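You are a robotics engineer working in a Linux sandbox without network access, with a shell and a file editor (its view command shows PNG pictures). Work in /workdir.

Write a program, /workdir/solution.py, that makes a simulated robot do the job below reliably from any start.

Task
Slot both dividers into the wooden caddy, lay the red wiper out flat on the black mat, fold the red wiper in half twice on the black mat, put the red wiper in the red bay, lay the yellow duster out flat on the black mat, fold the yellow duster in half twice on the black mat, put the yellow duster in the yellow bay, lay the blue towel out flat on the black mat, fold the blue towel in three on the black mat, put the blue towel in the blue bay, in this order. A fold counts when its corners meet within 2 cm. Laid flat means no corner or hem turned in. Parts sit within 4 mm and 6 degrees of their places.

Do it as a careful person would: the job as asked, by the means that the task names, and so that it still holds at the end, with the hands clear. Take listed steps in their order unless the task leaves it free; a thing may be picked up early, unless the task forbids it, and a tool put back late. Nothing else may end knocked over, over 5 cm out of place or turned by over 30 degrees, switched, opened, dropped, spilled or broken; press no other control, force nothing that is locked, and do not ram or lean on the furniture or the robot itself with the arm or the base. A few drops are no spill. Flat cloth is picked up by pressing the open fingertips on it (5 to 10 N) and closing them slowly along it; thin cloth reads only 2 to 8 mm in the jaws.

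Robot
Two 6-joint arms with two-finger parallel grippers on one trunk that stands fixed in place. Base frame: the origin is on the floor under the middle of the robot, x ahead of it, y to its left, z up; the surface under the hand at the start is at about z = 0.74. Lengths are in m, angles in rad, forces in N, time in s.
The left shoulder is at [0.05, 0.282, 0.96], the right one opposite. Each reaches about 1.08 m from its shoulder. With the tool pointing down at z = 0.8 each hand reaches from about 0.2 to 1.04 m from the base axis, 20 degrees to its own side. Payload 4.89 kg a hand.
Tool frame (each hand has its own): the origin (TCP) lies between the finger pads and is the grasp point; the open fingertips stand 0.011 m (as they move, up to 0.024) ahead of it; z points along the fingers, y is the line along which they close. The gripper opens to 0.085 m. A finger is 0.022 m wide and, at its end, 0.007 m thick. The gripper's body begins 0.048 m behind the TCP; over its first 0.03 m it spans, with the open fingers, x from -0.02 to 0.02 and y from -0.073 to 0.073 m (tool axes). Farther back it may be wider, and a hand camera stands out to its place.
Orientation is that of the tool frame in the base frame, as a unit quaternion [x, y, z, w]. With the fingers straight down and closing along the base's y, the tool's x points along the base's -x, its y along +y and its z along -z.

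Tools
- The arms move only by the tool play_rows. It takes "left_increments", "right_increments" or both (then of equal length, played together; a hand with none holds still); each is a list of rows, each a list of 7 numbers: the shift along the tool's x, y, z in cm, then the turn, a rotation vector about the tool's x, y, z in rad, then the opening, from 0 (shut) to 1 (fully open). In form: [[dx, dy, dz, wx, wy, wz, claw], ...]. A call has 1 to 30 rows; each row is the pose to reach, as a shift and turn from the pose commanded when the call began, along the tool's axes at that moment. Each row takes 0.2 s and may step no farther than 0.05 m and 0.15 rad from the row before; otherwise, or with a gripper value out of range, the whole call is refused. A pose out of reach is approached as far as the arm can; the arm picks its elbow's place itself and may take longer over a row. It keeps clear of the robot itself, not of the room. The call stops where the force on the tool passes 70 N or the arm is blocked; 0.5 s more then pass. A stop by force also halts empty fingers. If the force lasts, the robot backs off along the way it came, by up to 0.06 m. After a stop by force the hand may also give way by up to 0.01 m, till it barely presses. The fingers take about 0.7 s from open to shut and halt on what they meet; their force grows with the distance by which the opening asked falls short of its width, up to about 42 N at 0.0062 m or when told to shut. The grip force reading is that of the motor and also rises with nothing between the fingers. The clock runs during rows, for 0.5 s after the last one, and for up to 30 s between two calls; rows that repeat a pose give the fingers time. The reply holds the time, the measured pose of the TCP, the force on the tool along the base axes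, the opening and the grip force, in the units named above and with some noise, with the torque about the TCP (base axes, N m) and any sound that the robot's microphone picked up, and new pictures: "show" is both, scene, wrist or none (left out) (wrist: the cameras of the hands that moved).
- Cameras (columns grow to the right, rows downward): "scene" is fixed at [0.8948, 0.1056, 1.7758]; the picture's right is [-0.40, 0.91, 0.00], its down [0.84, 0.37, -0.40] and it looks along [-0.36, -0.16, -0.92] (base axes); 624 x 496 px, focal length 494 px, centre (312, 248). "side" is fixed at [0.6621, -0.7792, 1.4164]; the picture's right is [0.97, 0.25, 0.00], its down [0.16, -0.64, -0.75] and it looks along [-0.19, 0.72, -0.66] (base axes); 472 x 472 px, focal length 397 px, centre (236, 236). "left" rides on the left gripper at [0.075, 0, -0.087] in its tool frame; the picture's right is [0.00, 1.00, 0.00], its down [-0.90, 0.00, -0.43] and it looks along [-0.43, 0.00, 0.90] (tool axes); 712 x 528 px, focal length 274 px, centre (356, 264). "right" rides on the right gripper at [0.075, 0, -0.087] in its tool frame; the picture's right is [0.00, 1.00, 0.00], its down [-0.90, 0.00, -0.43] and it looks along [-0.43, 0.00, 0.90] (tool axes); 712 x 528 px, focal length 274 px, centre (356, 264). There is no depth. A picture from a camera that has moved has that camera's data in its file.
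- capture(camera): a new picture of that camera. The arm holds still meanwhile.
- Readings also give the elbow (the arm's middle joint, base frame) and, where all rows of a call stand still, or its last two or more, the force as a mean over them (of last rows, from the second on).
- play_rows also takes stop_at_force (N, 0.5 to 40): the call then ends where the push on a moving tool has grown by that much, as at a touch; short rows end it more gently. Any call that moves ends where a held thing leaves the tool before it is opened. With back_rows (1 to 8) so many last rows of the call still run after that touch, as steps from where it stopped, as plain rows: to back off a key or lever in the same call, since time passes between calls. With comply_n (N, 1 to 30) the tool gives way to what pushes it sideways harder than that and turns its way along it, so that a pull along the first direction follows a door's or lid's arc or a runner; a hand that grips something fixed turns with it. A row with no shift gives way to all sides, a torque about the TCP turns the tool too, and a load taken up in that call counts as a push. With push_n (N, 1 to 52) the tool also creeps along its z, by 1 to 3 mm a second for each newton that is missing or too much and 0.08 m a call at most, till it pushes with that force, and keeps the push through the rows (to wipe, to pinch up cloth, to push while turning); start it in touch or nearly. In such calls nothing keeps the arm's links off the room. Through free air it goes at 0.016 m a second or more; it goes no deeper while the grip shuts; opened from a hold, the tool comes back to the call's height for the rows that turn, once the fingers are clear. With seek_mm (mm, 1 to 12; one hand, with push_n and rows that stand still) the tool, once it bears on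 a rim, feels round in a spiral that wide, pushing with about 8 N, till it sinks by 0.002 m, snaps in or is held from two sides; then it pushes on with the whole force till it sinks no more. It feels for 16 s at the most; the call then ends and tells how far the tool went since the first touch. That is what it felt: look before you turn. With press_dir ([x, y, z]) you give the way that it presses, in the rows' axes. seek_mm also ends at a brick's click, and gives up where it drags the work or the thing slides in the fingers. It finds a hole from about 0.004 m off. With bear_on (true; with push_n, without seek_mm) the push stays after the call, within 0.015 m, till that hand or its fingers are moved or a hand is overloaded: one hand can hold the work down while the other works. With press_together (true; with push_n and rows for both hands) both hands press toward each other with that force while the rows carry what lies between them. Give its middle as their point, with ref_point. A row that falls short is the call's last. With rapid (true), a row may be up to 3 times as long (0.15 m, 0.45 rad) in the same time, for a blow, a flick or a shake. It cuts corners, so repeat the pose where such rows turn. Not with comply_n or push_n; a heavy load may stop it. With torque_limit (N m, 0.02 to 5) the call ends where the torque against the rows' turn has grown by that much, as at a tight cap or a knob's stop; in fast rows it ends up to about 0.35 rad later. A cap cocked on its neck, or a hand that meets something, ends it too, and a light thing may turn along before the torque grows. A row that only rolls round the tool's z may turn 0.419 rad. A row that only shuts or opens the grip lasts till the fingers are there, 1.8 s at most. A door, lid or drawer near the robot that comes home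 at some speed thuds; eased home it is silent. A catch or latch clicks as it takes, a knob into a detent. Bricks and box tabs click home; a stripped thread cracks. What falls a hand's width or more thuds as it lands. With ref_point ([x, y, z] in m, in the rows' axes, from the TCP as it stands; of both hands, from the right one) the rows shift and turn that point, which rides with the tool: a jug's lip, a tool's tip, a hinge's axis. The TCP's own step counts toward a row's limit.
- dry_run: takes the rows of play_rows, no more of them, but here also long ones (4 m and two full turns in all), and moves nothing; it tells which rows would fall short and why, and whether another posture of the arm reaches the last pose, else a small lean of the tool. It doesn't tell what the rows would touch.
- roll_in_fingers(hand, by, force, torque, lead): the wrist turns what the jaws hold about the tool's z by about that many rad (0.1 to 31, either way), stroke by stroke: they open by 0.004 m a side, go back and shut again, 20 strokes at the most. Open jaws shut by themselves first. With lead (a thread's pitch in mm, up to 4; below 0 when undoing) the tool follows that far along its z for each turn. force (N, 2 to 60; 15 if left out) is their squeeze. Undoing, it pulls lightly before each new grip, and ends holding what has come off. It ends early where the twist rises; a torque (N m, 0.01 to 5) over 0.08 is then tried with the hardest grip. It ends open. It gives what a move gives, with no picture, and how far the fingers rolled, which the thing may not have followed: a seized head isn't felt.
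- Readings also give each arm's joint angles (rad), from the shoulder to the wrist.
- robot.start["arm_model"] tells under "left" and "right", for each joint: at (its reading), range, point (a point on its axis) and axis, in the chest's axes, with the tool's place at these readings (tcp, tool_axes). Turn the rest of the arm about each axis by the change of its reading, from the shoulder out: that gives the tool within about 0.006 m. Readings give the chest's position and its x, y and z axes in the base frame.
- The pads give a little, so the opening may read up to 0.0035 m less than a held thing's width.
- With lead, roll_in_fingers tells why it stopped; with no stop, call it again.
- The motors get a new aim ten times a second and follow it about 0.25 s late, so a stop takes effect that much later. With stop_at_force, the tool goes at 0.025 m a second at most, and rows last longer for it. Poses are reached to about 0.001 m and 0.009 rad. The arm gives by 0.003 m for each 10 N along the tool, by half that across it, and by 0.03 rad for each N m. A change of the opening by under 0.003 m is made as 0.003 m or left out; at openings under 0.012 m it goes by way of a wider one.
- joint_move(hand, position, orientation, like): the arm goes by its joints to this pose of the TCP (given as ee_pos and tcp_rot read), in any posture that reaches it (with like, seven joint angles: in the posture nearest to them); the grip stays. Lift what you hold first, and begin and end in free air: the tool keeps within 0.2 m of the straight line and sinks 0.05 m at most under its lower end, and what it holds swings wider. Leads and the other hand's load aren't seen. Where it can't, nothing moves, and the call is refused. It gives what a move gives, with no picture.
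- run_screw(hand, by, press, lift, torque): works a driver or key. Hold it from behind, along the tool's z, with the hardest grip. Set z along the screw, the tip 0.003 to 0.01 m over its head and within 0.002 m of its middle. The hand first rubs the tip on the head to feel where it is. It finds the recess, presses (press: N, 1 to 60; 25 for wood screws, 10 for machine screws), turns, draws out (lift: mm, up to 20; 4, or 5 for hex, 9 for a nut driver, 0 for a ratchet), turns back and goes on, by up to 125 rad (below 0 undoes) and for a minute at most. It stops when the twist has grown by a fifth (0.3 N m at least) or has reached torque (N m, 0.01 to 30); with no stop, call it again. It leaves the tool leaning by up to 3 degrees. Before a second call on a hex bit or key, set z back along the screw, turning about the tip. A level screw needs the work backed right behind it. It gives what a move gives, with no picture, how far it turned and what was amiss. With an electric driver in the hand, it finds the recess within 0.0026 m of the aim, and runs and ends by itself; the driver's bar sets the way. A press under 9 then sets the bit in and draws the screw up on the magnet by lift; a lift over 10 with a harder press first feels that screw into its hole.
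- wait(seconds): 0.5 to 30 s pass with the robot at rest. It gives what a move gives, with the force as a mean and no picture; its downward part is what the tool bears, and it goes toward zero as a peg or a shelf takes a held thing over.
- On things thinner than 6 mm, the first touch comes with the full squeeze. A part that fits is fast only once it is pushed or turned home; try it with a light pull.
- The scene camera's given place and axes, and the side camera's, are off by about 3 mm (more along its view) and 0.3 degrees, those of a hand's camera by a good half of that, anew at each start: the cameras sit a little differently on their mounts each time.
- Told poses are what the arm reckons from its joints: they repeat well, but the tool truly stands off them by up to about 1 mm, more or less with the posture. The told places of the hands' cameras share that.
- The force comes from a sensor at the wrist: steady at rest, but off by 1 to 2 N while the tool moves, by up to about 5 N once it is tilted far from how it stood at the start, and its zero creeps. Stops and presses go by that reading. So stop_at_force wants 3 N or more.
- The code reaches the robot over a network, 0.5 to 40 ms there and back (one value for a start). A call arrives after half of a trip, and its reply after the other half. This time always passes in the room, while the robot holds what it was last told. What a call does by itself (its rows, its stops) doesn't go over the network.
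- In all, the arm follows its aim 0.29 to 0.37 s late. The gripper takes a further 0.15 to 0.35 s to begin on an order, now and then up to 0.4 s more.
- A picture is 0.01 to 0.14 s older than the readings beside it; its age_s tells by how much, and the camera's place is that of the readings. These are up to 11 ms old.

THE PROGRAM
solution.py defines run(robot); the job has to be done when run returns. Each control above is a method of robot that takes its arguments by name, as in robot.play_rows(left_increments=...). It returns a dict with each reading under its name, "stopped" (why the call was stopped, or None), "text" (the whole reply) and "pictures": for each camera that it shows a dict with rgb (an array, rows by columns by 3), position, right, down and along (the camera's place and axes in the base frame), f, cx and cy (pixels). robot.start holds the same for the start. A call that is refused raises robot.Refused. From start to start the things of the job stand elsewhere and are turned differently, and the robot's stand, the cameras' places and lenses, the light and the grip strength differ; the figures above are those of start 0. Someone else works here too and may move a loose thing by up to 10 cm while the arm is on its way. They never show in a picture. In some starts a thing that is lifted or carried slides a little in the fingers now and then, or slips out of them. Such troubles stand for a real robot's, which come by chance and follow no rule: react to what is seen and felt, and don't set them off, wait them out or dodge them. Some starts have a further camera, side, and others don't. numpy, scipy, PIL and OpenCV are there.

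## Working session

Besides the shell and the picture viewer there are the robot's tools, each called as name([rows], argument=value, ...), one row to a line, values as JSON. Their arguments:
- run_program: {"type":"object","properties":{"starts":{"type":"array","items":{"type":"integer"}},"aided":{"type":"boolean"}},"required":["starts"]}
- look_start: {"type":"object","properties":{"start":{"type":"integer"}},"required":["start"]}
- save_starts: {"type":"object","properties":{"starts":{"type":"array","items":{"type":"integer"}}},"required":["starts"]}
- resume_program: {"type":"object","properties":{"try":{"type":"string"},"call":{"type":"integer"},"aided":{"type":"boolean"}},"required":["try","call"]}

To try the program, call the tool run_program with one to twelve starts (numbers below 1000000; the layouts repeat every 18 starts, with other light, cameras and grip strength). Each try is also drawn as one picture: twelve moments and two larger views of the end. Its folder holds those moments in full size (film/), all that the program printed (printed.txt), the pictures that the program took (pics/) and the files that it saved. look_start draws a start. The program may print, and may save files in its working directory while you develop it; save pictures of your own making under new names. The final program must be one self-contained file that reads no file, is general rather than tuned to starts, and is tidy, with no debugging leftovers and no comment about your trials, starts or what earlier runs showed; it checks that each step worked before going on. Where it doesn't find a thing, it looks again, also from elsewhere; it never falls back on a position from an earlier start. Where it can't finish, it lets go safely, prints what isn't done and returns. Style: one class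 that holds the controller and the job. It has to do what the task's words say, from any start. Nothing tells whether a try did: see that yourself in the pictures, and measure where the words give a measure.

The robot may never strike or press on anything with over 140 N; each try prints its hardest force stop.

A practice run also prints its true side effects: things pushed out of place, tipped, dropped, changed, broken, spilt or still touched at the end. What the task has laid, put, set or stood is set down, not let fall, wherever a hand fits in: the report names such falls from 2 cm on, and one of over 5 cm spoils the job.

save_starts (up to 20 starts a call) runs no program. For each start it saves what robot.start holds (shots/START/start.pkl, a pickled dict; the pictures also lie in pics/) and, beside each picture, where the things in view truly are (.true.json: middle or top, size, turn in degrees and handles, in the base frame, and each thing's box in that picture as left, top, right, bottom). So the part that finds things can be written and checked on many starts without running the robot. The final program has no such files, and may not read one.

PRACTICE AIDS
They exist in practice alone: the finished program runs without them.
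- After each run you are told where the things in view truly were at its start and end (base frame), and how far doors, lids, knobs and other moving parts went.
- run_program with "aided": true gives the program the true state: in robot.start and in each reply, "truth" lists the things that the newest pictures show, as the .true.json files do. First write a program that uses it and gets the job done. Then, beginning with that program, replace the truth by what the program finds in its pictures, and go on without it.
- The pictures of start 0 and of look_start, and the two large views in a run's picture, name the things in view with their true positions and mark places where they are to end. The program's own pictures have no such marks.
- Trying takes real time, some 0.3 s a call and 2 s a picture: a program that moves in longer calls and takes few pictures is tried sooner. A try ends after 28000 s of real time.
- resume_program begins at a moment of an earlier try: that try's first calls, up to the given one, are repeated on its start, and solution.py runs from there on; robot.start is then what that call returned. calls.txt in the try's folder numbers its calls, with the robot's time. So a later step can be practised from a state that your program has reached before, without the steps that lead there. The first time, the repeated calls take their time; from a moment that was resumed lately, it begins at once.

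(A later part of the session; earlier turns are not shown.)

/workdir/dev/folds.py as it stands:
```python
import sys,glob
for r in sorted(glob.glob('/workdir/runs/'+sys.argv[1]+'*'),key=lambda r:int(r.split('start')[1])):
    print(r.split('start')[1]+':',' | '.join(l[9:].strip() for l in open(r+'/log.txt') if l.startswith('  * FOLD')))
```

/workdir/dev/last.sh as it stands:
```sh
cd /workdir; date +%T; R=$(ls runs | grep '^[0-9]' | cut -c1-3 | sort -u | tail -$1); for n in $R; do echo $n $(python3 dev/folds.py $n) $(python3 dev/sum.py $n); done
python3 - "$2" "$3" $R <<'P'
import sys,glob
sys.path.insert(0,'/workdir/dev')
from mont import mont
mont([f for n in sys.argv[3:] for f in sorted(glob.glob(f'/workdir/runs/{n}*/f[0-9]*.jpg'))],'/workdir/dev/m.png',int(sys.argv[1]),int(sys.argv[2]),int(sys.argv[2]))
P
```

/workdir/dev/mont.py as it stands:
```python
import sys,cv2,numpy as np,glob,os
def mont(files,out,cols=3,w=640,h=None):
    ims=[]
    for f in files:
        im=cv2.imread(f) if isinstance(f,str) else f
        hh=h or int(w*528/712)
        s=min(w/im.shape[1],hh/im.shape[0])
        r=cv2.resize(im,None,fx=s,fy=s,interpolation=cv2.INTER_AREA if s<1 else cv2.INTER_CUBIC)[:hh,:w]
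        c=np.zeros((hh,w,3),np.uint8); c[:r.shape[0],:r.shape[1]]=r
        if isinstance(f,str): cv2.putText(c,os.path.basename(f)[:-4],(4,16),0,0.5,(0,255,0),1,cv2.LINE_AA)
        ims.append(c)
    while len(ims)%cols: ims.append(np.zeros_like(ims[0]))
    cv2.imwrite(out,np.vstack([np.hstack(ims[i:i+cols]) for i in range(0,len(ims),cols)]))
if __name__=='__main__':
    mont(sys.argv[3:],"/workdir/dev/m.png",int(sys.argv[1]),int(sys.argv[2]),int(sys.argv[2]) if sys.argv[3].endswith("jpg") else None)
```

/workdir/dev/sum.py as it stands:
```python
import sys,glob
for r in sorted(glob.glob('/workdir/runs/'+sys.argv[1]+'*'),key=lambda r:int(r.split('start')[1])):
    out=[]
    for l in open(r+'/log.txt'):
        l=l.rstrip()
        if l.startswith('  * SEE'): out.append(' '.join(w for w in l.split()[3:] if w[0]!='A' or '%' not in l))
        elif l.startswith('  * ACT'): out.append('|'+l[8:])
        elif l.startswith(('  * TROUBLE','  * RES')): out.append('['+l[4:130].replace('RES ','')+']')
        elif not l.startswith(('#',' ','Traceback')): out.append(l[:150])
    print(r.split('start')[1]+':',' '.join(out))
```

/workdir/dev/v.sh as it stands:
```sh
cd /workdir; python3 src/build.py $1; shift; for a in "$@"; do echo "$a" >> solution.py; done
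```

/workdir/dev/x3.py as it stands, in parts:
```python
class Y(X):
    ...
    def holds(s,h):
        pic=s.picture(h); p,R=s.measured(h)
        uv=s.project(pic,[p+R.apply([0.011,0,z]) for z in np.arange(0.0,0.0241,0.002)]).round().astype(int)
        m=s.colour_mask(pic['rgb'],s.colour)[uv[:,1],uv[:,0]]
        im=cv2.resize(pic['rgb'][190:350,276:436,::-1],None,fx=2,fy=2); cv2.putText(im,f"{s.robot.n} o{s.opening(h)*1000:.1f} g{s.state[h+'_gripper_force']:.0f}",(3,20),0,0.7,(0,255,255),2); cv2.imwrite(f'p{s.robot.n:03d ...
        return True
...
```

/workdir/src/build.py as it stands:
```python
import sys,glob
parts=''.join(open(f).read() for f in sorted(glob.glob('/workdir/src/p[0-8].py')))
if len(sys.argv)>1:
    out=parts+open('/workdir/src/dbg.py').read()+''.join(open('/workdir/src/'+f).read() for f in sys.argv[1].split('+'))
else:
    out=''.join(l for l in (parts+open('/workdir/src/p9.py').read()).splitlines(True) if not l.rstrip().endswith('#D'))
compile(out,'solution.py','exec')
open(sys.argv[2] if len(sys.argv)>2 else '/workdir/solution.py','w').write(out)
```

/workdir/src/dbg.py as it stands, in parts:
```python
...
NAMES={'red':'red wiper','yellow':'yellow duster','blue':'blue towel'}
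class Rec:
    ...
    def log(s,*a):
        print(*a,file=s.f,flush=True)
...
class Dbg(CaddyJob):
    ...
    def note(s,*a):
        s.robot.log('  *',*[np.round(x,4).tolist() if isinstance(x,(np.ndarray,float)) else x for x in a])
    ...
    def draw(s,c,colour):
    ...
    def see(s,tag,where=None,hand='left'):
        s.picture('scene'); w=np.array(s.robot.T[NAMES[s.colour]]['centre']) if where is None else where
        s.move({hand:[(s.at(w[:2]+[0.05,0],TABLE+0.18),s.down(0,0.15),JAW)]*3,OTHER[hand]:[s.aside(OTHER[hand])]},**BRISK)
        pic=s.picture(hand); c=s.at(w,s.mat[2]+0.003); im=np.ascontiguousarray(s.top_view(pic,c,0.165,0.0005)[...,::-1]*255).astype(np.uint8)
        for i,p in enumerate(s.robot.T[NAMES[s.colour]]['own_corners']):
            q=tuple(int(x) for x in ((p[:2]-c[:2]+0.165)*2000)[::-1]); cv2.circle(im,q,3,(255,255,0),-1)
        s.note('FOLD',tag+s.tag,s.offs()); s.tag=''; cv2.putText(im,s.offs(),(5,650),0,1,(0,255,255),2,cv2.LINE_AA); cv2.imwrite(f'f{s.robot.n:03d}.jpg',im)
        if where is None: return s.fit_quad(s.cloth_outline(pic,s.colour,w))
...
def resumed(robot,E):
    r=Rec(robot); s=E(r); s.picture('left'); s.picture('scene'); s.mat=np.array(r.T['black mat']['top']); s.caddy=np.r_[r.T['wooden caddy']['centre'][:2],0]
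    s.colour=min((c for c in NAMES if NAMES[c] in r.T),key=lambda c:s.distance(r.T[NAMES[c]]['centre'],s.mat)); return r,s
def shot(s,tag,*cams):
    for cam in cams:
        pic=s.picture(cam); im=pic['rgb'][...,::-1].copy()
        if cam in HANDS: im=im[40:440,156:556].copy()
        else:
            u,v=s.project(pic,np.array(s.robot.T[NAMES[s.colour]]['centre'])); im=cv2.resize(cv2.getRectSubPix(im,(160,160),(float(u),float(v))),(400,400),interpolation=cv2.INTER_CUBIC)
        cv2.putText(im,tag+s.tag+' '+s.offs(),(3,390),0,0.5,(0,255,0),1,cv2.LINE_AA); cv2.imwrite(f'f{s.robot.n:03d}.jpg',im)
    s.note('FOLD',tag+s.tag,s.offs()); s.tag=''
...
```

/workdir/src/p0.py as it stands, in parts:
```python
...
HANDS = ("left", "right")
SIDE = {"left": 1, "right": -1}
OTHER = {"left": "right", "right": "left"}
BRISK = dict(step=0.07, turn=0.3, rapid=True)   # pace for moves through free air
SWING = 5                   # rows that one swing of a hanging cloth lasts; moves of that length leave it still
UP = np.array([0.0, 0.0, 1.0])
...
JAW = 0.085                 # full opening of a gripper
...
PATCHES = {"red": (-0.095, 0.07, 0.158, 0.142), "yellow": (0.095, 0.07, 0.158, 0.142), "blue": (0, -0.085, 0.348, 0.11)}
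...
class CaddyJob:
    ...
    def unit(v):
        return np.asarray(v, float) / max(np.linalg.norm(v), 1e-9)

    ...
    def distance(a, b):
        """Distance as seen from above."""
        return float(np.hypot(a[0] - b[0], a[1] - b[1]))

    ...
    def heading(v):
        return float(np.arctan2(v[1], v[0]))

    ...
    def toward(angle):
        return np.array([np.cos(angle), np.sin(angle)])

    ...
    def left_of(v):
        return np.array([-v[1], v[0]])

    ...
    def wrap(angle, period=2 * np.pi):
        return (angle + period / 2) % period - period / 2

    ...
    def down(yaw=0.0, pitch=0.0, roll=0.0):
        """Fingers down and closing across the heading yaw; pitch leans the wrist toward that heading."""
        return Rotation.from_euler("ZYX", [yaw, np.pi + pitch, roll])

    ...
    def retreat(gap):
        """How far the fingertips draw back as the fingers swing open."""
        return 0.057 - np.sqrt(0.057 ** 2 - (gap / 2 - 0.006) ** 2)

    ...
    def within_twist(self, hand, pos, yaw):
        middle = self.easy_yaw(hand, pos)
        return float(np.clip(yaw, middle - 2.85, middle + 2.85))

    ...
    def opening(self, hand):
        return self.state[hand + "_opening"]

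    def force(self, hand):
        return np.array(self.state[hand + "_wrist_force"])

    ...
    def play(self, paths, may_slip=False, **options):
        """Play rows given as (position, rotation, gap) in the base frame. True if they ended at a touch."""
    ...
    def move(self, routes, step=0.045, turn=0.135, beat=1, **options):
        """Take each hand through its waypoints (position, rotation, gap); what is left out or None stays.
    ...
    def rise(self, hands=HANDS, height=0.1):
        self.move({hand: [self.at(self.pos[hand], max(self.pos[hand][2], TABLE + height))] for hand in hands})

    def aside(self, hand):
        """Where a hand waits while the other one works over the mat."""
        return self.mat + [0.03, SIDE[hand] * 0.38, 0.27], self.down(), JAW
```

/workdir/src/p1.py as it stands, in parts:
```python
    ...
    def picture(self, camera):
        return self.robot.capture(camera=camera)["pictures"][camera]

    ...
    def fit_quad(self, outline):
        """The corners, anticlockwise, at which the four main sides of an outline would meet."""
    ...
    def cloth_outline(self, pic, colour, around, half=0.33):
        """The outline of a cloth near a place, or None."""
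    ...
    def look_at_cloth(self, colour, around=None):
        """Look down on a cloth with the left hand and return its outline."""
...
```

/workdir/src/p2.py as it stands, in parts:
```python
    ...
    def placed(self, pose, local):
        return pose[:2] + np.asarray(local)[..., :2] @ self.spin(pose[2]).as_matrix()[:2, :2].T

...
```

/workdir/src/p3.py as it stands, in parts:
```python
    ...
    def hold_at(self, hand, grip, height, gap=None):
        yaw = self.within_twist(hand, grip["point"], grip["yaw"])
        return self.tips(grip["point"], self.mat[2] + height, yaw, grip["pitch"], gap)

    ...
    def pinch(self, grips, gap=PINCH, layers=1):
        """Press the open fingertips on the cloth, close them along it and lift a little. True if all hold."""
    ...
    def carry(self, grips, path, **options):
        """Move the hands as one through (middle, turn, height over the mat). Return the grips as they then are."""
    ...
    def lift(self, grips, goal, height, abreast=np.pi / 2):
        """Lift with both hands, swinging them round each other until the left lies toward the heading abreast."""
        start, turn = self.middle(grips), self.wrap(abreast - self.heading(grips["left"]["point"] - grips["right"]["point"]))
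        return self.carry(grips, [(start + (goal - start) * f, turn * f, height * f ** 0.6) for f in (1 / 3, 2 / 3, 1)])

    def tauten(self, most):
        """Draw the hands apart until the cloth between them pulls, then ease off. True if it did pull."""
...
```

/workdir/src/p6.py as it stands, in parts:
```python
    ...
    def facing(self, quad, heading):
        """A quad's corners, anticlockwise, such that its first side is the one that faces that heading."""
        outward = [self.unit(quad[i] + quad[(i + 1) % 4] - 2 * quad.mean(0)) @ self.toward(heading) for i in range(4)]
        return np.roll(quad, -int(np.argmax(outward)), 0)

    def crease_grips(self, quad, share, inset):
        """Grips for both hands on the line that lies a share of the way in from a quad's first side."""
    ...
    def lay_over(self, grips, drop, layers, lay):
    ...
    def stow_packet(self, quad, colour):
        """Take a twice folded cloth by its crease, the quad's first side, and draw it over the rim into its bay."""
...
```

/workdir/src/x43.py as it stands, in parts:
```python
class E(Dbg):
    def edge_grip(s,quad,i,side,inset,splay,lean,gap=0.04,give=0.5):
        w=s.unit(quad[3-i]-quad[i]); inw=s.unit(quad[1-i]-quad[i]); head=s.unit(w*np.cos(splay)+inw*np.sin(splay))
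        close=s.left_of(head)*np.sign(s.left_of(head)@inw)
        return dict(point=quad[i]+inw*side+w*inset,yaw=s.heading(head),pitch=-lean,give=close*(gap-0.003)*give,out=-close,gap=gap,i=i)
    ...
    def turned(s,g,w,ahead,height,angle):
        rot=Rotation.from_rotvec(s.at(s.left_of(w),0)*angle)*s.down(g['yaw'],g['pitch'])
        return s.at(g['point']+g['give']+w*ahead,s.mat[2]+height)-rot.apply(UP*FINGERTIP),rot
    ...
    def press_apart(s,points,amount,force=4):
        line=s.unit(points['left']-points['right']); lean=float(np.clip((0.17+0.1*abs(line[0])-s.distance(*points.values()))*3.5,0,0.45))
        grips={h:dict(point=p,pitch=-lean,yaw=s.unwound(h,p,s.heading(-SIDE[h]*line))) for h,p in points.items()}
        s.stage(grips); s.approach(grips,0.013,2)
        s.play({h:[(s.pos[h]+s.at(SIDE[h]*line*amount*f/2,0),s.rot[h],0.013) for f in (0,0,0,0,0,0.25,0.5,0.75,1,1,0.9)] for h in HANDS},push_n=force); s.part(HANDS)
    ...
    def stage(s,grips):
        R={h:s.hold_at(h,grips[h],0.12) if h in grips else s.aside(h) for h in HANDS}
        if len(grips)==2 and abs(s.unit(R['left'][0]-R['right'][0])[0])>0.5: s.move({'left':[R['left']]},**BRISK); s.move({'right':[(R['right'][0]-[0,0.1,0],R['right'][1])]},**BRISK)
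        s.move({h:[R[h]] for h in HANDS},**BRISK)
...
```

```bash
cd /workdir && sed -i 's/middle - 2.85, middle + 2.85/middle - 2.96, middle + 2.96/' src/p0.py && cat > src/x58.py <<'E'
class E2(E):
    fgap=0.044
    def truth(s,tag=''):
        s.picture('scene'); T=np.array(s.robot.T[NAMES[s.colour]]['own_corners']); s.note('FOLD',tag,str(np.int32((T-s.mat)*1000).tolist()).replace(' ','')); return T
    def lower_hem(s,colour,out):
        o=s.cloth_outline(s.picture('right'),colour,s.mat); s.draw(o,colour); t=s.left_of(out)
        ends=[o[np.argmax(o@(out+0.6*k*t))] for k in (1,-1)]; t=s.unit(ends[0]-ends[1]); n=-s.left_of(t)
        a,b=(o-ends[1])@t,(o-ends[1])@n; span=s.distance(*ends); hem=b[(a>0)&(a<span)&(b>-0.025)]
        T=np.array(s.robot.T[NAMES[s.colour]]['own_corners']); T=T[np.argsort(T[:,2])[:2]]; T=T[np.argsort(-T[:,1])]
        s.note('FOLD',f'hem s{span*1000:.0f} b{np.abs(hem).max()*1000:.0f} a{(np.mean(ends,0)-s.mat[:2])@out*1000:.0f} e{np.linalg.norm(T[:,:2]-ends,axis=1).max()*1000:.0f}')
        return ends if span>0.24 and np.abs(hem).max()<0.014 else None
    def hangfold(s,q,kinds):
        q=s.facing(q,0); grips={}; out=s.toward(0.12)
        for h,i in zip(HANDS,(1,0)):
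            g=s.edge_grip(q,i,0.042 if kinds[h]=='W' else 0.028,0.016,0,0); g['yaw']=s.wrap(g['yaw'],np.pi)+np.pi*(h=='right'); grips[h]=g
        s.stage(grips); assert s.pinch(grips)
        P=lambda a:s.mat[:2]+out*a+[0,0.008]
        grips=s.lift(grips,P(0.17),0.26,s.heading(out)+np.pi/2); s.tauten(max(0.28-s.distance(*s.pos.values()),0.02))
        for n in range(3):
            s.carry(grips,[(P(0.17),0,z) for z in (0.26,0.225)[n==0:]],beat=SWING)
            s.carry(grips,[(P(a),0,z) for a,z in ((0.1,0.195),(-0.03,0.115))],step=0.035)
            low=s.lower_hem(s.colour,out)
            if low: break
        turn=s.wrap(s.heading(low[0]-low[1])-s.heading(s.pos['left']-s.pos['right'])); o=s.left_of(s.unit(low[1]-low[0])); end=np.mean(low,0)-o*0.016
        grips=s.carry(grips,[(end-o*back,turn,z) for back,z in ((0.04,0.06),(0.018,0.028))],step=0.025)
        R={}
        for h,g in grips.items():
            at=lambda inw,z,gap:s.hold_at(h,dict(g,point=g['point']+o*0.018-g['out']*inw),z-s.retreat(max(gap,0.012)),gap)
            R[h]={'T':[at(0,0.008,0),at(0.01,0.012,0.03),at(0.01,0.013,0.03),at(0.027,0.005,0.03)],'W':[at(0.012,0.006,0)],'N':[at(0.008,0.006,0)]}[kinds[h]]
        s.move(R,step=0.012)
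        s.play({h:[(s.pos[h],s.rot[h],s.gap[h])]*4 for h in grips},may_slip=True,push_n=5)
        R={}
        for h,g in grips.items():
            g0=s.gap[h]; g1,extra={'T':(0.085,0),'W':(0.062,0.012),'N':(0.05,0.008)}[kinds[h]]
            R[h]=[(s.pos[h]+s.at(g['out']*((w-g0)/2+extra*(w-g0)/(g1-g0)),s.retreat(g0)*(g0>0)-s.retreat(w)),s.rot[h],w) for w in np.linspace(g0,g1,8)[1:]]
        s.play(R); s.tag+=' F'+'/'.join(f'{s.force(h)[2]:.0f}' for h in HANDS); s.rise(grips)
        return s.see('f1'+kinds['left']+kinds['right'])
    def ridge2(s,q):
        grips=s.crease_grips(s.facing(q,np.pi/2),0.5,0.02)
        if grips['left']['point'][0]<grips['right']['point'][0]: grips={h:grips[OTHER[h]] for h in HANDS}
        for h,g in grips.items(): g['yaw']=s.wrap(g['yaw']+SIDE[h]*np.pi/2)-SIDE[h]*np.pi/2
        s.stage(grips); assert s.pinch(grips,s.fgap,2)
        s.lay_over(grips,0.128,2,np.pi); return s.see('f2')
    def regrip(s,quad):
        s.move({h:[s.hold_at(h,g,z,0.034) for z in (0.07,0.02,0.006)]+[(None,None,0.0)] for h,g in s.last.items()})
        s.move({h:[s.pos[h]+UP*0.02] for h in HANDS},may_slip=True); s.tag+=' hov'+'/'.join(f'{s.opening(h)*1000:.1f}' for h in HANDS)
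        return s.last
def run(robot):
    r,s=resumed(robot,E2)
    try:
        q=s.ridge2(s.hangfold(s.fit_quad(s.look_at_cloth(s.colour)),dict(zip(HANDS,K))))
        s.stow_packet(s.facing(q,np.pi),s.colour); s.see('bay',s.placed(s.caddy,PATCHES[s.colour]),'right')
    except Exception: r.log(traceback.format_exc())
E
sh dev/v.sh x43.py+x58.py "K='TW'"; python3 src/fake.py 030_start8
```

```text
030_start8 
```

resume_program(try="030_start8", call=182, aided=true)

```text
start 8: the program ran to its end; ended at 367 s after 55 calls; force stops 0; side effects: none; picture: runs/058_start8/film.png
truly, at the start (base frame, m): long divider middle [0.869, -0.218, 0.772], turned -72.0 degrees; short divider middle [0.831, -0.231, 0.772], turned -72.0 degrees; red wiper middle [0.775, 0.136, 0.758], its own corners [[0.716, 0.223, 0.758], [0.71, 0.139, 0.742], [0.831, 0.101, 0.741], [0.793, 0.208, 0.741]], 24% lying open; black mat top [0.512, 0.125, 0.744], turned -90.0 degrees; red bay top [0.472, -0.155, 0.746], turned -90.0 degrees; yellow duster middle [0.973, 0.147, 0.753], its own corners [[0.956, 0.261, 0.741], [0.949, 0.17, 0.74], [0.94, 0.021, 0.741], [0.976, 0.175, 0.763]], 23% lying open; yellow bay top [0.662, -0.155, 0.746], turned -90.0 degrees; blue towel middle [0.685, 0.417, 0.757], its own corners [[0.704, 0.509, 0.741], [0.726, 0.397, 0.741], [0.666, 0.329, 0.741], [0.572, 0.373, 0.741]], 26% lying open; blue bay top [0.567, -0.31, 0.746], turned -90.0 degrees; long stitching lock middle [0.722, -0.59, 0.748], turned -90.0 degrees; short stitching lock middle [0.722, -0.54, 0.748], turned -96.0 degrees; medium stitching lock middle [0.722, -0.64, 0.748], turned -84.0 degrees; red scrap tray middle [0.727, 0.565, 0.756], turned -90.0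 degrees
truly, at the end (base frame, m): long divider middle [0.567, -0.241, 0.77], turned 0.0 degrees; short divider middle [0.567, -0.155, 0.77], turned 90.0 degrees; red wiper middle [0.457, -0.164, 0.752], its own corners [[0.528, -0.103, 0.747], [0.534, -0.141, 0.747], [0.501, -0.096, 0.754], [0.522, -0.1, 0.748]], 26% lying open; black mat top [0.512, 0.125, 0.744], turned -90.0 degrees; red bay top [0.472, -0.155, 0.746], turned -90.0 degrees; yellow duster middle [0.973, 0.147, 0.753], its own corners [[0.956, 0.261, 0.741], [0.949, 0.17, 0.74], [0.94, 0.021, 0.741], [0.976, 0.175, 0.763]], 23% lying open; yellow bay top [0.662, -0.155, 0.746], turned -90.0 degrees; blue towel middle [0.685, 0.417, 0.757], its own corners [[0.704, 0.509, 0.741], [0.726, 0.397, 0.741], [0.666, 0.329, 0.741], [0.572, 0.373, 0.741]], 26% lying open; blue bay top [0.567, -0.31, 0.746], turned -90.0 degrees; wooden caddy middle [0.567, -0.225, 0.762], turned -90.0 degrees; red scrap tray middle [0.727, 0.565, 0.756], turned -90.0 degrees; blue impeller middle [0.677, 0.69, 0.758], turned -78.0 degrees; divider rest middle [0.849, -0.224, 0.752], turned -72.0 degrees; cracked impeller middle [0.787, 0.69, 0.758], turned -90.0 degrees
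```

resume_program(try="030_start5", call=127, aided=true)

```text
start 5: the program ran to its end; ended at 228 s after 20 calls; force stops 0; side effects: wp duster is still touched; picture: runs/059_start5/film.png
truly, at the start (base frame, m): long divider middle [0.761, -0.22, 0.772], turned -88.0 degrees; short divider middle [0.721, -0.221, 0.772], turned -88.0 degrees; red wiper middle [0.653, 0.142, 0.754], its own corners [[0.596, 0.221, 0.741], [0.612, 0.161, 0.741], [0.692, 0.138, 0.763], [0.605, 0.202, 0.748]], 25% lying open; black mat top [0.412, 0.125, 0.744], turned -90.0 degrees; red bay top [0.372, -0.155, 0.746], turned -90.0 degrees; yellow duster middle [0.87, 0.131, 0.754], its own corners [[0.867, 0.245, 0.743], [0.844, 0.157, 0.74], [0.877, -0.004, 0.741], [0.867, 0.17, 0.76]], 21% lying open; yellow bay top [0.562, -0.155, 0.746], turned -90.0 degrees; blue towel middle [0.619, 0.416, 0.759], its own corners [[0.63, 0.484, 0.744], [0.669, 0.4, 0.741], [0.603, 0.33, 0.741], [0.506, 0.376, 0.741]], 27% lying open; blue bay top [0.467, -0.31, 0.746], turned -90.0 degrees; divider rest middle [0.741, -0.221, 0.752], turned -88.0 degrees; wooden caddy middle [0.467, -0.225, 0.762], turned -90.0 degrees; red scrap tray middle [0.627, 0.565, 0.756], turned -90.0 degrees
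truly, at the end (base frame, m): long divider middle [0.468, -0.241, 0.77], turned -180.0 degrees; short divider middle [0.467, -0.155, 0.77], turned -90.0 degrees; red wiper middle [0.652, 0.142, 0.754], its own corners [[0.596, 0.221, 0.741], [0.612, 0.161, 0.741], [0.692, 0.138, 0.764], [0.605, 0.204, 0.747]], 25% lying open; black mat top [0.412, 0.125, 0.744], turned -90.0 degrees; red bay top [0.372, -0.156, 0.746], turned -90.0 degrees; yellow duster middle [0.403, 0.135, 0.791], its own corners [[0.408, 0.042, 0.838], [0.518, 0.033, 0.745], [0.468, 0.269, 0.753], [0.389, 0.217, 0.848]], 53% lying open; yellow bay top [0.562, -0.156, 0.746], turned -90.0 degrees; blue towel middle [0.619, 0.416, 0.759], its own corners [[0.63, 0.484, 0.744], [0.669, 0.4, 0.741], [0.603, 0.33, 0.741], [0.506, 0.376, 0.741]], 27% lying open; blue bay top [0.467, -0.311, 0.746], turned -90.0 degrees; wooden caddy middle [0.467, -0.225, 0.762], turned -90.0 degrees
```

```bash
cd /workdir && sh dev/last.sh 2 3 400
```

```text
09:23:21
058 8: hem s249 b25 a68 e5 | hem s250 b25 a68 e5 | hem s249 b4 a68 e5 | f1TW F3/4 01:10,10 32:0,-16 h15 | air 9,6 9,-24 -20,8 1,11 | down 8,2 -8,-23 -8,11 6,10 =36 h34 | f2 o3.5/2.9 9,1 -9,-23 -7,12 7,9 =36 h29 | air 12,7 14,-32 -26,14 -1,11 | down 7,7 13,-31 -21,13 1,10 =56 h33 | bay hov4.8/6.8 7,7 13,-31 -20,14 1,10 =56 h24 8: 95% o8.4/2.9 d160 F1 51% 51% 51%
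059 5: hem s238 b24 a79 e4 | hem s237 b25 a82 e4 | hem s238 b25 a81 e4 5: 95% o2.1/2.3 d170 F2 53% 53% 53% TypeError: 'NoneType' object is not subscriptable
```

View /workdir/dev/m.png

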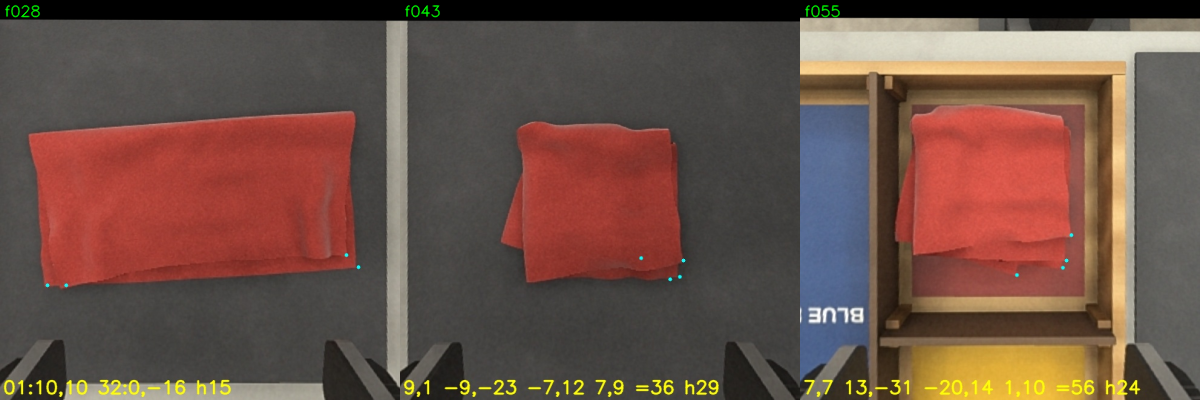

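```bash
cd /workdir
sed -i 's/(a>0)&(a<span)/(a>0.015)\&(a<span-0.015)/; s/span>0.24 and/span>0.233 and/' src/x58.py
cat > src/x60.py <<'E'
class E3(E2):
    def iron1(s,q):
        k=s.facing(q,0); o=s.unit(k[0]-k[3])
        s.press_apart({h:k[i]+s.unit(k[1-i]-k[i])*0.028-o*0.02 for h,i in zip(HANDS,(1,0))},0.04); return s.see('str')
    def page2(s,q,side=0.042,gap=0.044,inset=0.016,lean=1.0,end=0.7,low=0.03,give=0.0):
        q=s.facing(q,np.pi/2); i=int(q[1][0]>q[0][0]); h='left'; w=s.unit(q[3-i]-q[i]); inw=s.unit(q[1-i]-q[i]); s.way=-w
        g=s.edge_grip(q,i,side,inset,0,0,gap,give); g['yaw']=s.wrap(g['yaw']+np.pi); g['pitch']=lean; grips={h:g}; angle=lean+end
        s.stage(grips); s.move({h:[s.hold_at(h,g,z-s.retreat(gap)*np.cos(lean),gap) for z in (0.07,0.015,0.0045)]})
        s.play({h:[(s.pos[h]+s.at(g['give']*f,0),s.rot[h],gap*(1-f)) for f in (0,0,0,0,1,1)]},push_n=9,press_dir=s.rot[h].inv().apply(-UP).tolist())
        s.move({h:[s.pos[h]+UP*0.015]},may_slip=True); s.tag+=f' o{s.opening(h)*1000:.1f}'
        s.move({'right':[(s.mat+[-0.2,-0.1,0.1],s.down(0.3,-0.6),JAW)]},**BRISK); s.shot('up','left')
        travel=s.distance(q[i],q[3-i])-2*inset
        s.move({h:[s.turned(g,w,x,z,angle*f) for x,z,f in ((0.008,0.03,0.25),(0.025,0.055,0.5),(0.06,0.085,0.8),(0.1,0.098,1))]},step=0.03); s.shot('apex','right')
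        s.move({h:[s.turned(g,w,x,z,angle) for x,z in ((0.135,0.085),(travel-0.055,0.06))]},step=0.03); T=s.truth()
        c=T[np.argsort(T[:,2])[:2]].mean(0)[:2]; g['point']=g['point']+c-q[3-i]
        s.move({h:[s.turned(g,w,travel-0.015,low,angle)]},step=0.02); s.shot('held','right')
        s.move({h:[(None,None,0.05)]*3+[s.pos[h]+s.at(w*0.015,0.04)]}); s.rise([h]); s.move({'right':[s.aside('right')]},**BRISK)
        return s.see('f2')
def run(robot):
    r,s=resumed(robot,E3)
    try:
        q=s.page2(s.iron1(s.hangfold(s.fit_quad(s.look_at_cloth(s.colour)),dict(zip(HANDS,K)))),**A)
    except Exception: r.log(traceback.format_exc())
E
sh dev/v.sh x43.py+x58.py+x60.py "K='WW'" "A={}"
```

```text
(no output)
```

resume_program(try="030_start8", call=182, aided=true)

```text
start 8: the program ran to its end; ended at 341 s after 46 calls; force stops 0; side effects: none; picture: runs/060_start8/film.png
truly, at the start (base frame, m): long divider middle [0.869, -0.218, 0.772], turned -72.0 degrees; short divider middle [0.831, -0.231, 0.772], turned -72.0 degrees; red wiper middle [0.775, 0.136, 0.758], its own corners [[0.716, 0.223, 0.758], [0.71, 0.139, 0.742], [0.831, 0.101, 0.741], [0.793, 0.208, 0.741]], 24% lying open; black mat top [0.512, 0.125, 0.744], turned -90.0 degrees; red bay top [0.472, -0.155, 0.746], turned -90.0 degrees; yellow duster middle [0.973, 0.147, 0.753], its own corners [[0.956, 0.261, 0.741], [0.949, 0.17, 0.74], [0.94, 0.021, 0.741], [0.976, 0.175, 0.763]], 23% lying open; yellow bay top [0.662, -0.155, 0.746], turned -90.0 degrees; blue towel middle [0.685, 0.417, 0.757], its own corners [[0.704, 0.509, 0.741], [0.726, 0.397, 0.741], [0.666, 0.329, 0.741], [0.572, 0.373, 0.741]], 26% lying open; blue bay top [0.567, -0.31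, 0.746], turned -90.0 degrees; long stitching lock middle [0.722, -0.59, 0.748], turned -90.0 degrees; short stitching lock middle [0.722, -0.54, 0.748], turned -96.0 degrees; medium stitching lock middle [0.722, -0.64, 0.748], turned -84.0 degrees; red scrap tray middle [0.727, 0.565, 0.756], turned -90.0 degrees
truly, at the end (base frame, m): long divider middle [0.567, -0.241, 0.77], turned 0.0 degrees; short divider middle [0.567, -0.155, 0.77], turned 90.0 degrees; red wiper middle [0.532, 0.057, 0.751], its own corners [[0.586, 0.073, 0.756], [0.578, -0.01, 0.762], [0.596, 0.0, 0.752], [0.596, -0.008, 0.745]], 26% lying open; black mat top [0.512, 0.125, 0.744], turned -90.0 degrees; red bay top [0.472, -0.155, 0.746], turned -90.0 degrees; yellow duster middle [0.973, 0.147, 0.753], its own corners [[0.956, 0.261, 0.741], [0.949, 0.17, 0.74], [0.94, 0.021, 0.741], [0.976, 0.175, 0.763]], 23% lying open; yellow bay top [0.662, -0.155, 0.746], turned -90.0 degrees; blue towel middle [0.685, 0.417, 0.757], its own corners [[0.704, 0.509, 0.741], [0.726, 0.397, 0.741], [0.666, 0.329, 0.741], [0.572, 0.373, 0.741]], 26% lying open; blue bay top [0.567, -0.31, 0.746], turned -90.0 degrees; wooden caddy middle [0.567, -0.225, 0.762], turned -90.0 degrees; divider rest middle [0.849, -0.224, 0.752], turned -72.0 degrees
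```

resume_program(try="030_start5", call=127, aided=true)

```text
start 5: the program ran to its end; ended at 269 s after 49 calls; force stops 0; side effects: none; picture: runs/061_start5/film.png
truly, at the start (base frame, m): long divider middle [0.761, -0.22, 0.772], turned -88.0 degrees; short divider middle [0.721, -0.221, 0.772], turned -88.0 degrees; red wiper middle [0.653, 0.142, 0.754], its own corners [[0.596, 0.221, 0.741], [0.612, 0.161, 0.741], [0.692, 0.138, 0.763], [0.605, 0.202, 0.748]], 25% lying open; black mat top [0.412, 0.125, 0.744], turned -90.0 degrees; red bay top [0.372, -0.155, 0.746], turned -90.0 degrees; yellow duster middle [0.87, 0.131, 0.754], its own corners [[0.867, 0.245, 0.743], [0.844, 0.157, 0.74], [0.877, -0.004, 0.741], [0.867, 0.17, 0.76]], 21% lying open; yellow bay top [0.562, -0.155, 0.746], turned -90.0 degrees; blue towel middle [0.619, 0.416, 0.759], its own corners [[0.63, 0.484, 0.744], [0.669, 0.4, 0.741], [0.603, 0.33, 0.741], [0.506, 0.376, 0.741]], 27% lying open; blue bay top [0.467, -0.31, 0.746], turned -90.0 degrees; divider rest middle [0.741, -0.221, 0.752], turned -88.0 degrees; wooden caddy middle [0.467, -0.225, 0.762], turned -90.0 degrees; red scrap tray middle [0.627, 0.565, 0.756], turned -90.0 degrees
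truly, at the end (base frame, m): long divider middle [0.468, -0.241, 0.77], turned -180.0 degrees; short divider middle [0.467, -0.155, 0.77], turned -90.0 degrees; red wiper middle [0.652, 0.142, 0.754], its own corners [[0.596, 0.221, 0.741], [0.612, 0.161, 0.741], [0.692, 0.138, 0.764], [0.605, 0.204, 0.747]], 25% lying open; black mat top [0.412, 0.125, 0.744], turned -90.0 degrees; red bay top [0.372, -0.156, 0.746], turned -90.0 degrees; yellow duster middle [0.434, 0.097, 0.751], its own corners [[0.498, 0.041, 0.749], [0.509, 0.039, 0.745], [0.492, 0.051, 0.756], [0.483, 0.044, 0.747]], 26% lying open; yellow bay top [0.562, -0.156, 0.746], turned -90.0 degrees; blue towel middle [0.619, 0.416, 0.759], its own corners [[0.63, 0.484, 0.744], [0.669, 0.4, 0.741], [0.603, 0.33, 0.741], [0.506, 0.376, 0.741]], 27% lying open; blue bay top [0.467, -0.311, 0.746], turned -90.0 degrees; wooden caddy middle [0.467, -0.225, 0.762], turned -90.0 degrees; divider rest middle [0.741, -0.221, 0.752], turned -88.0 degrees; short stitching lock middle [0.622, -0.54, 0.748], turned -96.0 degrees
```

```bash
cd /workdir && sh dev/last.sh 2 6 320
```

```text
09:29:33
060 8: hem s248 b4 a62 e5 | f1WW F-0/1 01:10,4 32:-1,-12 h21 | str 01:7,2 32:-1,-7 h20 | up o3.5 01:2,10 32:8,-2 h29 | apex 01:2,8 32:6,-1 | [[51,-39,74],[49,-54,75],[83,-124,7],[83,-132,1]] | held -33,-10 -20,-17 23,14 31,13 =81 h63 8: 95% o2.4/2.4 d146 F2 50% RuntimeError: a pose is out of reach
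061 5: hem s240 b2 a68 e3 | f1WW F5/3 01:-11,5 32:-16,-4 h22 | str 01:-10,9 32:-7,-7 h22 | up o2.3 01:-11,-8 32:9,-10 h29 | apex 01:-4,-8 32:7,-13 | [[87,-77,5],[97,-86,1],[56,4,79],[46,-3,71]] | held 23,11 33,18 -31,-9 -25,-20 =85 h50 | f2 3,2 8,12 -8,-2 -3,-12 =27 h40 5: 95% o2.1/2.3 d143 F2 49%
```

View /workdir/dev/m.png

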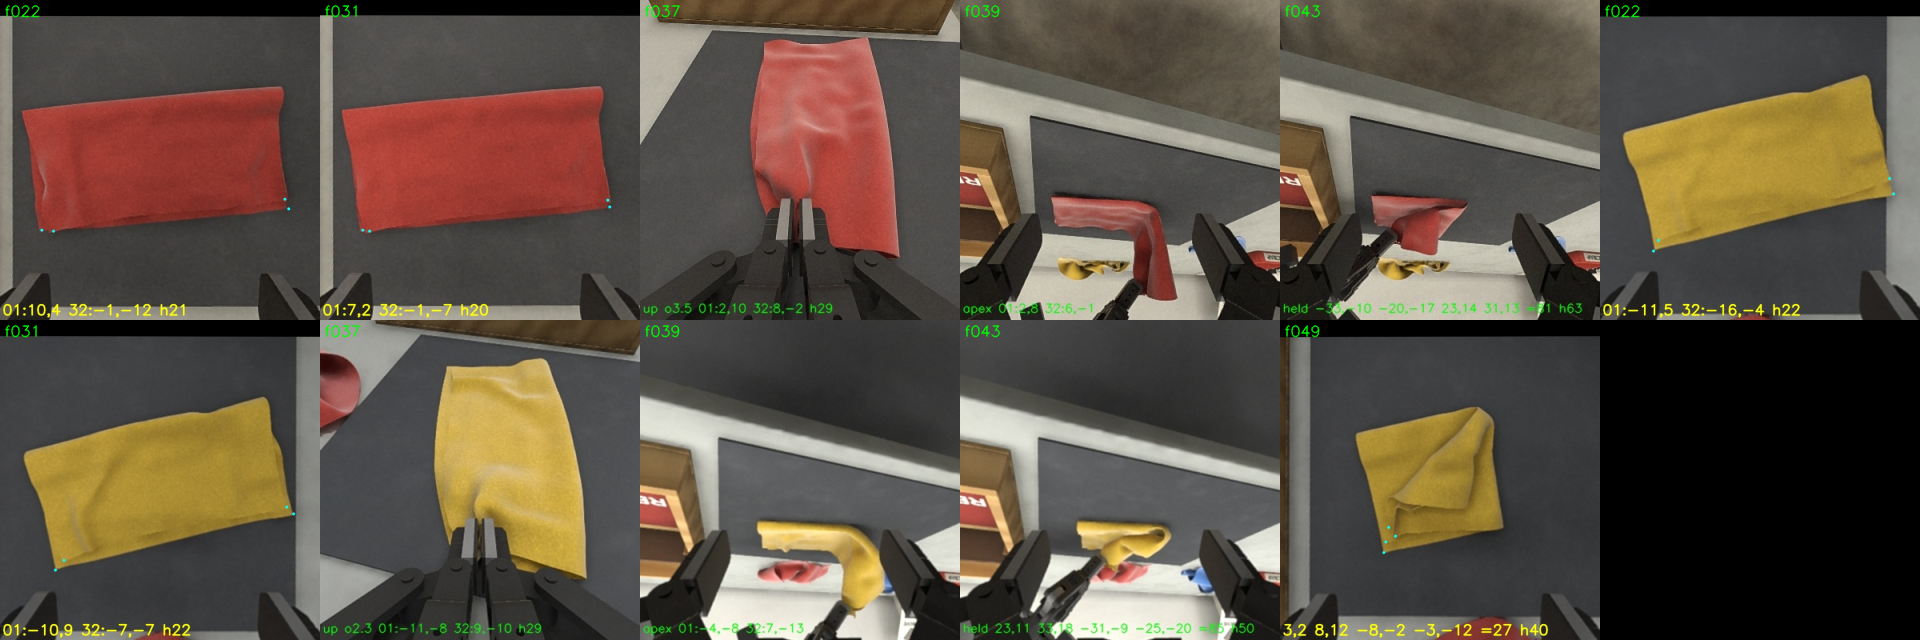

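```bash
cd /workdir && tail -22 runs/060_start8/log.txt | grep '^#' | tail -3 | cut -c1-330; cat > src/x62.py <<'E'
class E4(E3):
    def crease1(s,q):
        k=s.facing(q,np.pi); o=s.unit(k[0]-k[3])
        s.press_apart({h:k[i]+s.unit(k[1-i]-k[i])*0.085-o*0.01 for h,i in zip(HANDS,(0,1))},0.15); return s.see('cr')
def run(robot):
    r,s=resumed(robot,E4)
    try:
        q=s.iron1(s.hangfold(s.fit_quad(s.look_at_cloth(s.colour)),dict(zip(HANDS,K))))
        if A: s.page2(q,**A)
        else: s.ridge2(s.crease1(q))
    except Exception: r.log(traceback.format_exc())
E
sed -i "s/s.rise(\[h\]); s.move({'right'/s.rise(HANDS,0.2); s.move({'right'/" src/x60.py
sh dev/v.sh x43.py+x58.py+x60.py+x62.py "K='WW'" "A=dict(side=0.064,gap=0.04)"
```

```text
#44 338.2  | L [0.554,-0.007,0.8326] F[-0.6,0.1,-0.8] o50.4
#45 339.1  | L [0.5538,-0.007,0.8409] F[0.4,0.3,0.0] o50.4
#46 340.5 {'rapid': True} | R [0.4356,-0.1249,0.9364] F[0.0,-0.2,0.3] o85.1 TXT right hand out of reach, approached as far as the arm can: row 4 (row 4: the arm would meet the other arm; short by 0.053 m and 0.087 rad)
```

resume_program(try="030_start8", call=182, aided=true)

```text
start 8: the program ran to its end; ended at 344 s after 49 calls; force stops 0; side effects: none; picture: runs/062_start8/film.png
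truly, at the start (base frame, m): long divider middle [0.869, -0.218, 0.772], turned -72.0 degrees; short divider middle [0.831, -0.231, 0.772], turned -72.0 degrees; red wiper middle [0.775, 0.136, 0.758], its own corners [[0.716, 0.223, 0.758], [0.71, 0.139, 0.742], [0.831, 0.101, 0.741], [0.793, 0.208, 0.741]], 24% lying open; black mat top [0.512, 0.125, 0.744], turned -90.0 degrees; red bay top [0.472, -0.155, 0.746], turned -90.0 degrees; yellow duster middle [0.973, 0.147, 0.753], its own corners [[0.956, 0.261, 0.741], [0.949, 0.17, 0.74], [0.94, 0.021, 0.741], [0.976, 0.175, 0.763]], 23% lying open; yellow bay top [0.662, -0.155, 0.746], turned -90.0 degrees; blue towel middle [0.685, 0.417, 0.757], its own corners [[0.704, 0.509, 0.741], [0.726, 0.397, 0.741], [0.666, 0.329, 0.741], [0.572, 0.373, 0.741]], 26% lying open; blue bay top [0.567, -0.31, 0.746], turned -90.0 degrees; long stitching lock middle [0.722, -0.59, 0.748], turned -90.0 degrees; short stitching lock middle [0.722, -0.54, 0.748], turned -96.0 degrees; medium stitching lock middle [0.722, -0.64, 0.748], turned -84.0 degrees; red scrap tray middle [0.727, 0.565, 0.756], turned -90.0 degrees
truly, at the end (base frame, m): long divider middle [0.567, -0.241, 0.77], turned 0.0 degrees; short divider middle [0.567, -0.155, 0.77], turned 90.0 degrees; red wiper middle [0.533, 0.14, 0.751], its own corners [[0.615, 0.237, 0.745], [0.562, 0.188, 0.759], [0.595, 0.052, 0.753], [0.596, 0.041, 0.745]], 38% lying open; black mat top [0.512, 0.125, 0.744], turned -90.0 degrees; red bay top [0.472, -0.155, 0.746], turned -90.0 degrees; yellow duster middle [0.973, 0.147, 0.753], its own corners [[0.956, 0.261, 0.741], [0.949, 0.17, 0.74], [0.94, 0.021, 0.741], [0.976, 0.175, 0.763]], 23% lying open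; yellow bay top [0.662, -0.155, 0.746], turned -90.0 degrees; blue towel middle [0.685, 0.417, 0.757], its own corners [[0.704, 0.509, 0.741], [0.726, 0.397, 0.741], [0.666, 0.329, 0.741], [0.572, 0.373, 0.741]], 26% lying open; blue bay top [0.567, -0.31, 0.746], turned -90.0 degrees; wooden caddy middle [0.567, -0.225, 0.762], turned -90.0 degrees; divider rest middle [0.849, -0.224, 0.752], turned -72.0 degrees; short stitching lock middle [0.722, -0.54, 0.748], turned -96.0 degrees
```

resume_program(try="030_start5", call=127, aided=true)

```text
start 5: the program ran to its end; ended at 269 s after 49 calls; force stops 0; side effects: none; picture: runs/063_start5/film.png
truly, at the start (base frame, m): long divider middle [0.761, -0.22, 0.772], turned -88.0 degrees; short divider middle [0.721, -0.221, 0.772], turned -88.0 degrees; red wiper middle [0.653, 0.142, 0.754], its own corners [[0.596, 0.221, 0.741], [0.612, 0.161, 0.741], [0.692, 0.138, 0.763], [0.605, 0.202, 0.748]], 25% lying open; black mat top [0.412, 0.125, 0.744], turned -90.0 degrees; red bay top [0.372, -0.155, 0.746], turned -90.0 degrees; yellow duster middle [0.87, 0.131, 0.754], its own corners [[0.867, 0.245, 0.743], [0.844, 0.157, 0.74], [0.877, -0.004, 0.741], [0.867, 0.17, 0.76]], 21% lying open; yellow bay top [0.562, -0.155, 0.746], turned -90.0 degrees; blue towel middle [0.619, 0.416, 0.759], its own corners [[0.63, 0.484, 0.744], [0.669, 0.4, 0.741], [0.603, 0.33, 0.741], [0.506, 0.376, 0.741]], 27% lying open; blue bay top [0.467, -0.31, 0.746], turned -90.0 degrees; divider rest middle [0.741, -0.221, 0.752], turned -88.0 degrees; wooden caddy middle [0.467, -0.225, 0.762], turned -90.0 degrees; red scrap tray middle [0.627, 0.565, 0.756], turned -90.0 degrees
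truly, at the end (base frame, m): long divider middle [0.468, -0.241, 0.77], turned -180.0 degrees; short divider middle [0.467, -0.155, 0.77], turned -90.0 degrees; red wiper middle [0.652, 0.142, 0.754], its own corners [[0.596, 0.221, 0.741], [0.612, 0.161, 0.741], [0.692, 0.138, 0.764], [0.605, 0.204, 0.747]], 25% lying open; black mat top [0.412, 0.125, 0.744], turned -90.0 degrees; red bay top [0.372, -0.156, 0.746], turned -90.0 degrees; yellow duster middle [0.437, 0.126, 0.75], its own corners [[0.497, 0.049, 0.747], [0.51, 0.031, 0.745], [0.492, 0.26, 0.75], [0.432, 0.183, 0.752]], 37% lying open; yellow bay top [0.562, -0.156, 0.746], turned -90.0 degrees; blue towel middle [0.619, 0.416, 0.759], its own corners [[0.63, 0.484, 0.744], [0.669, 0.4, 0.741], [0.603, 0.33, 0.741], [0.506, 0.376, 0.741]], 27% lying open; blue bay top [0.467, -0.311, 0.746], turned -90.0 degrees; wooden caddy middle [0.467, -0.225, 0.762], turned -90.0 degrees; divider rest middle [0.741, -0.221, 0.752], turned -88.0 degrees; short stitching lock middle [0.622, -0.54, 0.748], turned -96.0 degrees
```

```bash
cd /workdir && sh dev/v.sh x43.py+x58.py+x60.py+x62.py "K='WW'" "A=0"
```

```text
(no output)
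```

resume_program(try="030_start8", call=182, aided=true)

```text
start 8: the program ran to its end; ended at 304 s after 20 calls; force stops 0; side effects: wp wiper is still touched; picture: runs/064_start8/film.png
truly, at the start (base frame, m): long divider middle [0.869, -0.218, 0.772], turned -72.0 degrees; short divider middle [0.831, -0.231, 0.772], turned -72.0 degrees; red wiper middle [0.775, 0.136, 0.758], its own corners [[0.716, 0.223, 0.758], [0.71, 0.139, 0.742], [0.831, 0.101, 0.741], [0.793, 0.208, 0.741]], 24% lying open; black mat top [0.512, 0.125, 0.744], turned -90.0 degrees; red bay top [0.472, -0.155, 0.746], turned -90.0 degrees; yellow duster middle [0.973, 0.147, 0.753], its own corners [[0.956, 0.261, 0.741], [0.949, 0.17, 0.74], [0.94, 0.021, 0.741], [0.976, 0.175, 0.763]], 23% lying open; yellow bay top [0.662, -0.155, 0.746], turned -90.0 degrees; blue towel middle [0.685, 0.417, 0.757], its own corners [[0.704, 0.509, 0.741], [0.726, 0.397, 0.741], [0.666, 0.329, 0.741], [0.572, 0.373, 0.741]], 26% lying open; blue bay top [0.567, -0.31, 0.746], turned -90.0 degrees; long stitching lock middle [0.722, -0.59, 0.748], turned -90.0 degrees; short stitching lock middle [0.722, -0.54, 0.748], turned -96.0 degrees; medium stitching lock middle [0.722, -0.64, 0.748], turned -84.0 degrees; red scrap tray middle [0.727, 0.565, 0.756], turned -90.0 degrees
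truly, at the end (base frame, m): long divider middle [0.567, -0.241, 0.77], turned 0.0 degrees; short divider middle [0.567, -0.155, 0.77], turned 90.0 degrees; red wiper middle [0.5, 0.141, 0.796], its own corners [[0.557, 0.281, 0.745], [0.49, 0.211, 0.84], [0.516, 0.051, 0.859], [0.586, 0.036, 0.745]], 47% lying open; black mat top [0.512, 0.125, 0.744], turned -90.0 degrees; red bay top [0.472, -0.155, 0.746], turned -90.0 degrees; yellow duster middle [0.973, 0.147, 0.753], its own corners [[0.956, 0.261, 0.741], [0.949, 0.17, 0.74], [0.94, 0.021, 0.741], [0.976, 0.175, 0.763]], 23% lying open; yellow bay top [0.662, -0.155, 0.746], turned -90.0 degrees; blue towel middle [0.685, 0.417, 0.757], its own corners [[0.704, 0.509, 0.741], [0.726, 0.397, 0.741], [0.666, 0.329, 0.741], [0.572, 0.373, 0.741]], 26% lying open; blue bay top [0.567, -0.31, 0.746], turned -90.0 degrees; wooden caddy middle [0.567, -0.225, 0.762], turned -90.0 degrees
```

resume_program(try="030_start5", call=127, aided=true)

```text
start 5: the program ran to its end; ended at 247 s after 34 calls; force stops 1, the hardest at 86 N; side effects: wp duster is still touched; picture: runs/065_start5/film.png
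truly, at the start (base frame, m): long divider middle [0.761, -0.22, 0.772], turned -88.0 degrees; short divider middle [0.721, -0.221, 0.772], turned -88.0 degrees; red wiper middle [0.653, 0.142, 0.754], its own corners [[0.596, 0.221, 0.741], [0.612, 0.161, 0.741], [0.692, 0.138, 0.763], [0.605, 0.202, 0.748]], 25% lying open; black mat top [0.412, 0.125, 0.744], turned -90.0 degrees; red bay top [0.372, -0.155, 0.746], turned -90.0 degrees; yellow duster middle [0.87, 0.131, 0.754], its own corners [[0.867, 0.245, 0.743], [0.844, 0.157, 0.74], [0.877, -0.004, 0.741], [0.867, 0.17, 0.76]], 21% lying open; yellow bay top [0.562, -0.155, 0.746], turned -90.0 degrees; blue towel middle [0.619, 0.416, 0.759], its own corners [[0.63, 0.484, 0.744], [0.669, 0.4, 0.741], [0.603, 0.33, 0.741], [0.506, 0.376, 0.741]], 27% lying open; blue bay top [0.467, -0.31, 0.746], turned -90.0 degrees; divider rest middle [0.741, -0.221, 0.752], turned -88.0 degrees; wooden caddy middle [0.467, -0.225, 0.762], turned -90.0 degrees; red scrap tray middle [0.627, 0.565, 0.756], turned -90.0 degrees
truly, at the end (base frame, m): long divider middle [0.468, -0.241, 0.77], turned -180.0 degrees; short divider middle [0.467, -0.155, 0.77], turned -90.0 degrees; red wiper middle [0.652, 0.142, 0.754], its own corners [[0.596, 0.221, 0.741], [0.612, 0.161, 0.741], [0.692, 0.138, 0.764], [0.605, 0.204, 0.747]], 25% lying open; black mat top [0.412, 0.125, 0.744], turned -90.0 degrees; red bay top [0.372, -0.156, 0.746], turned -90.0 degrees; yellow duster middle [0.443, 0.157, 0.747], its own corners [[0.502, 0.042, 0.747], [0.508, 0.023, 0.745], [0.513, 0.266, 0.75], [0.489, 0.264, 0.75]], 47% lying open; yellow bay top [0.562, -0.156, 0.746], turned -90.0 degrees; blue towel middle [0.619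, 0.416, 0.759], its own corners [[0.63, 0.484, 0.744], [0.669, 0.4, 0.741], [0.603, 0.33, 0.741], [0.506, 0.376, 0.741]], 27% lying open; blue bay top [0.467, -0.311, 0.746], turned -90.0 degrees; wooden caddy middle [0.467, -0.225, 0.762], turned -90.0 degrees; red scrap tray middle [0.627, 0.565, 0.756], turned -90.0 degrees; divider rest middle [0.741, -0.221, 0.752], turned -88.0 degrees
```

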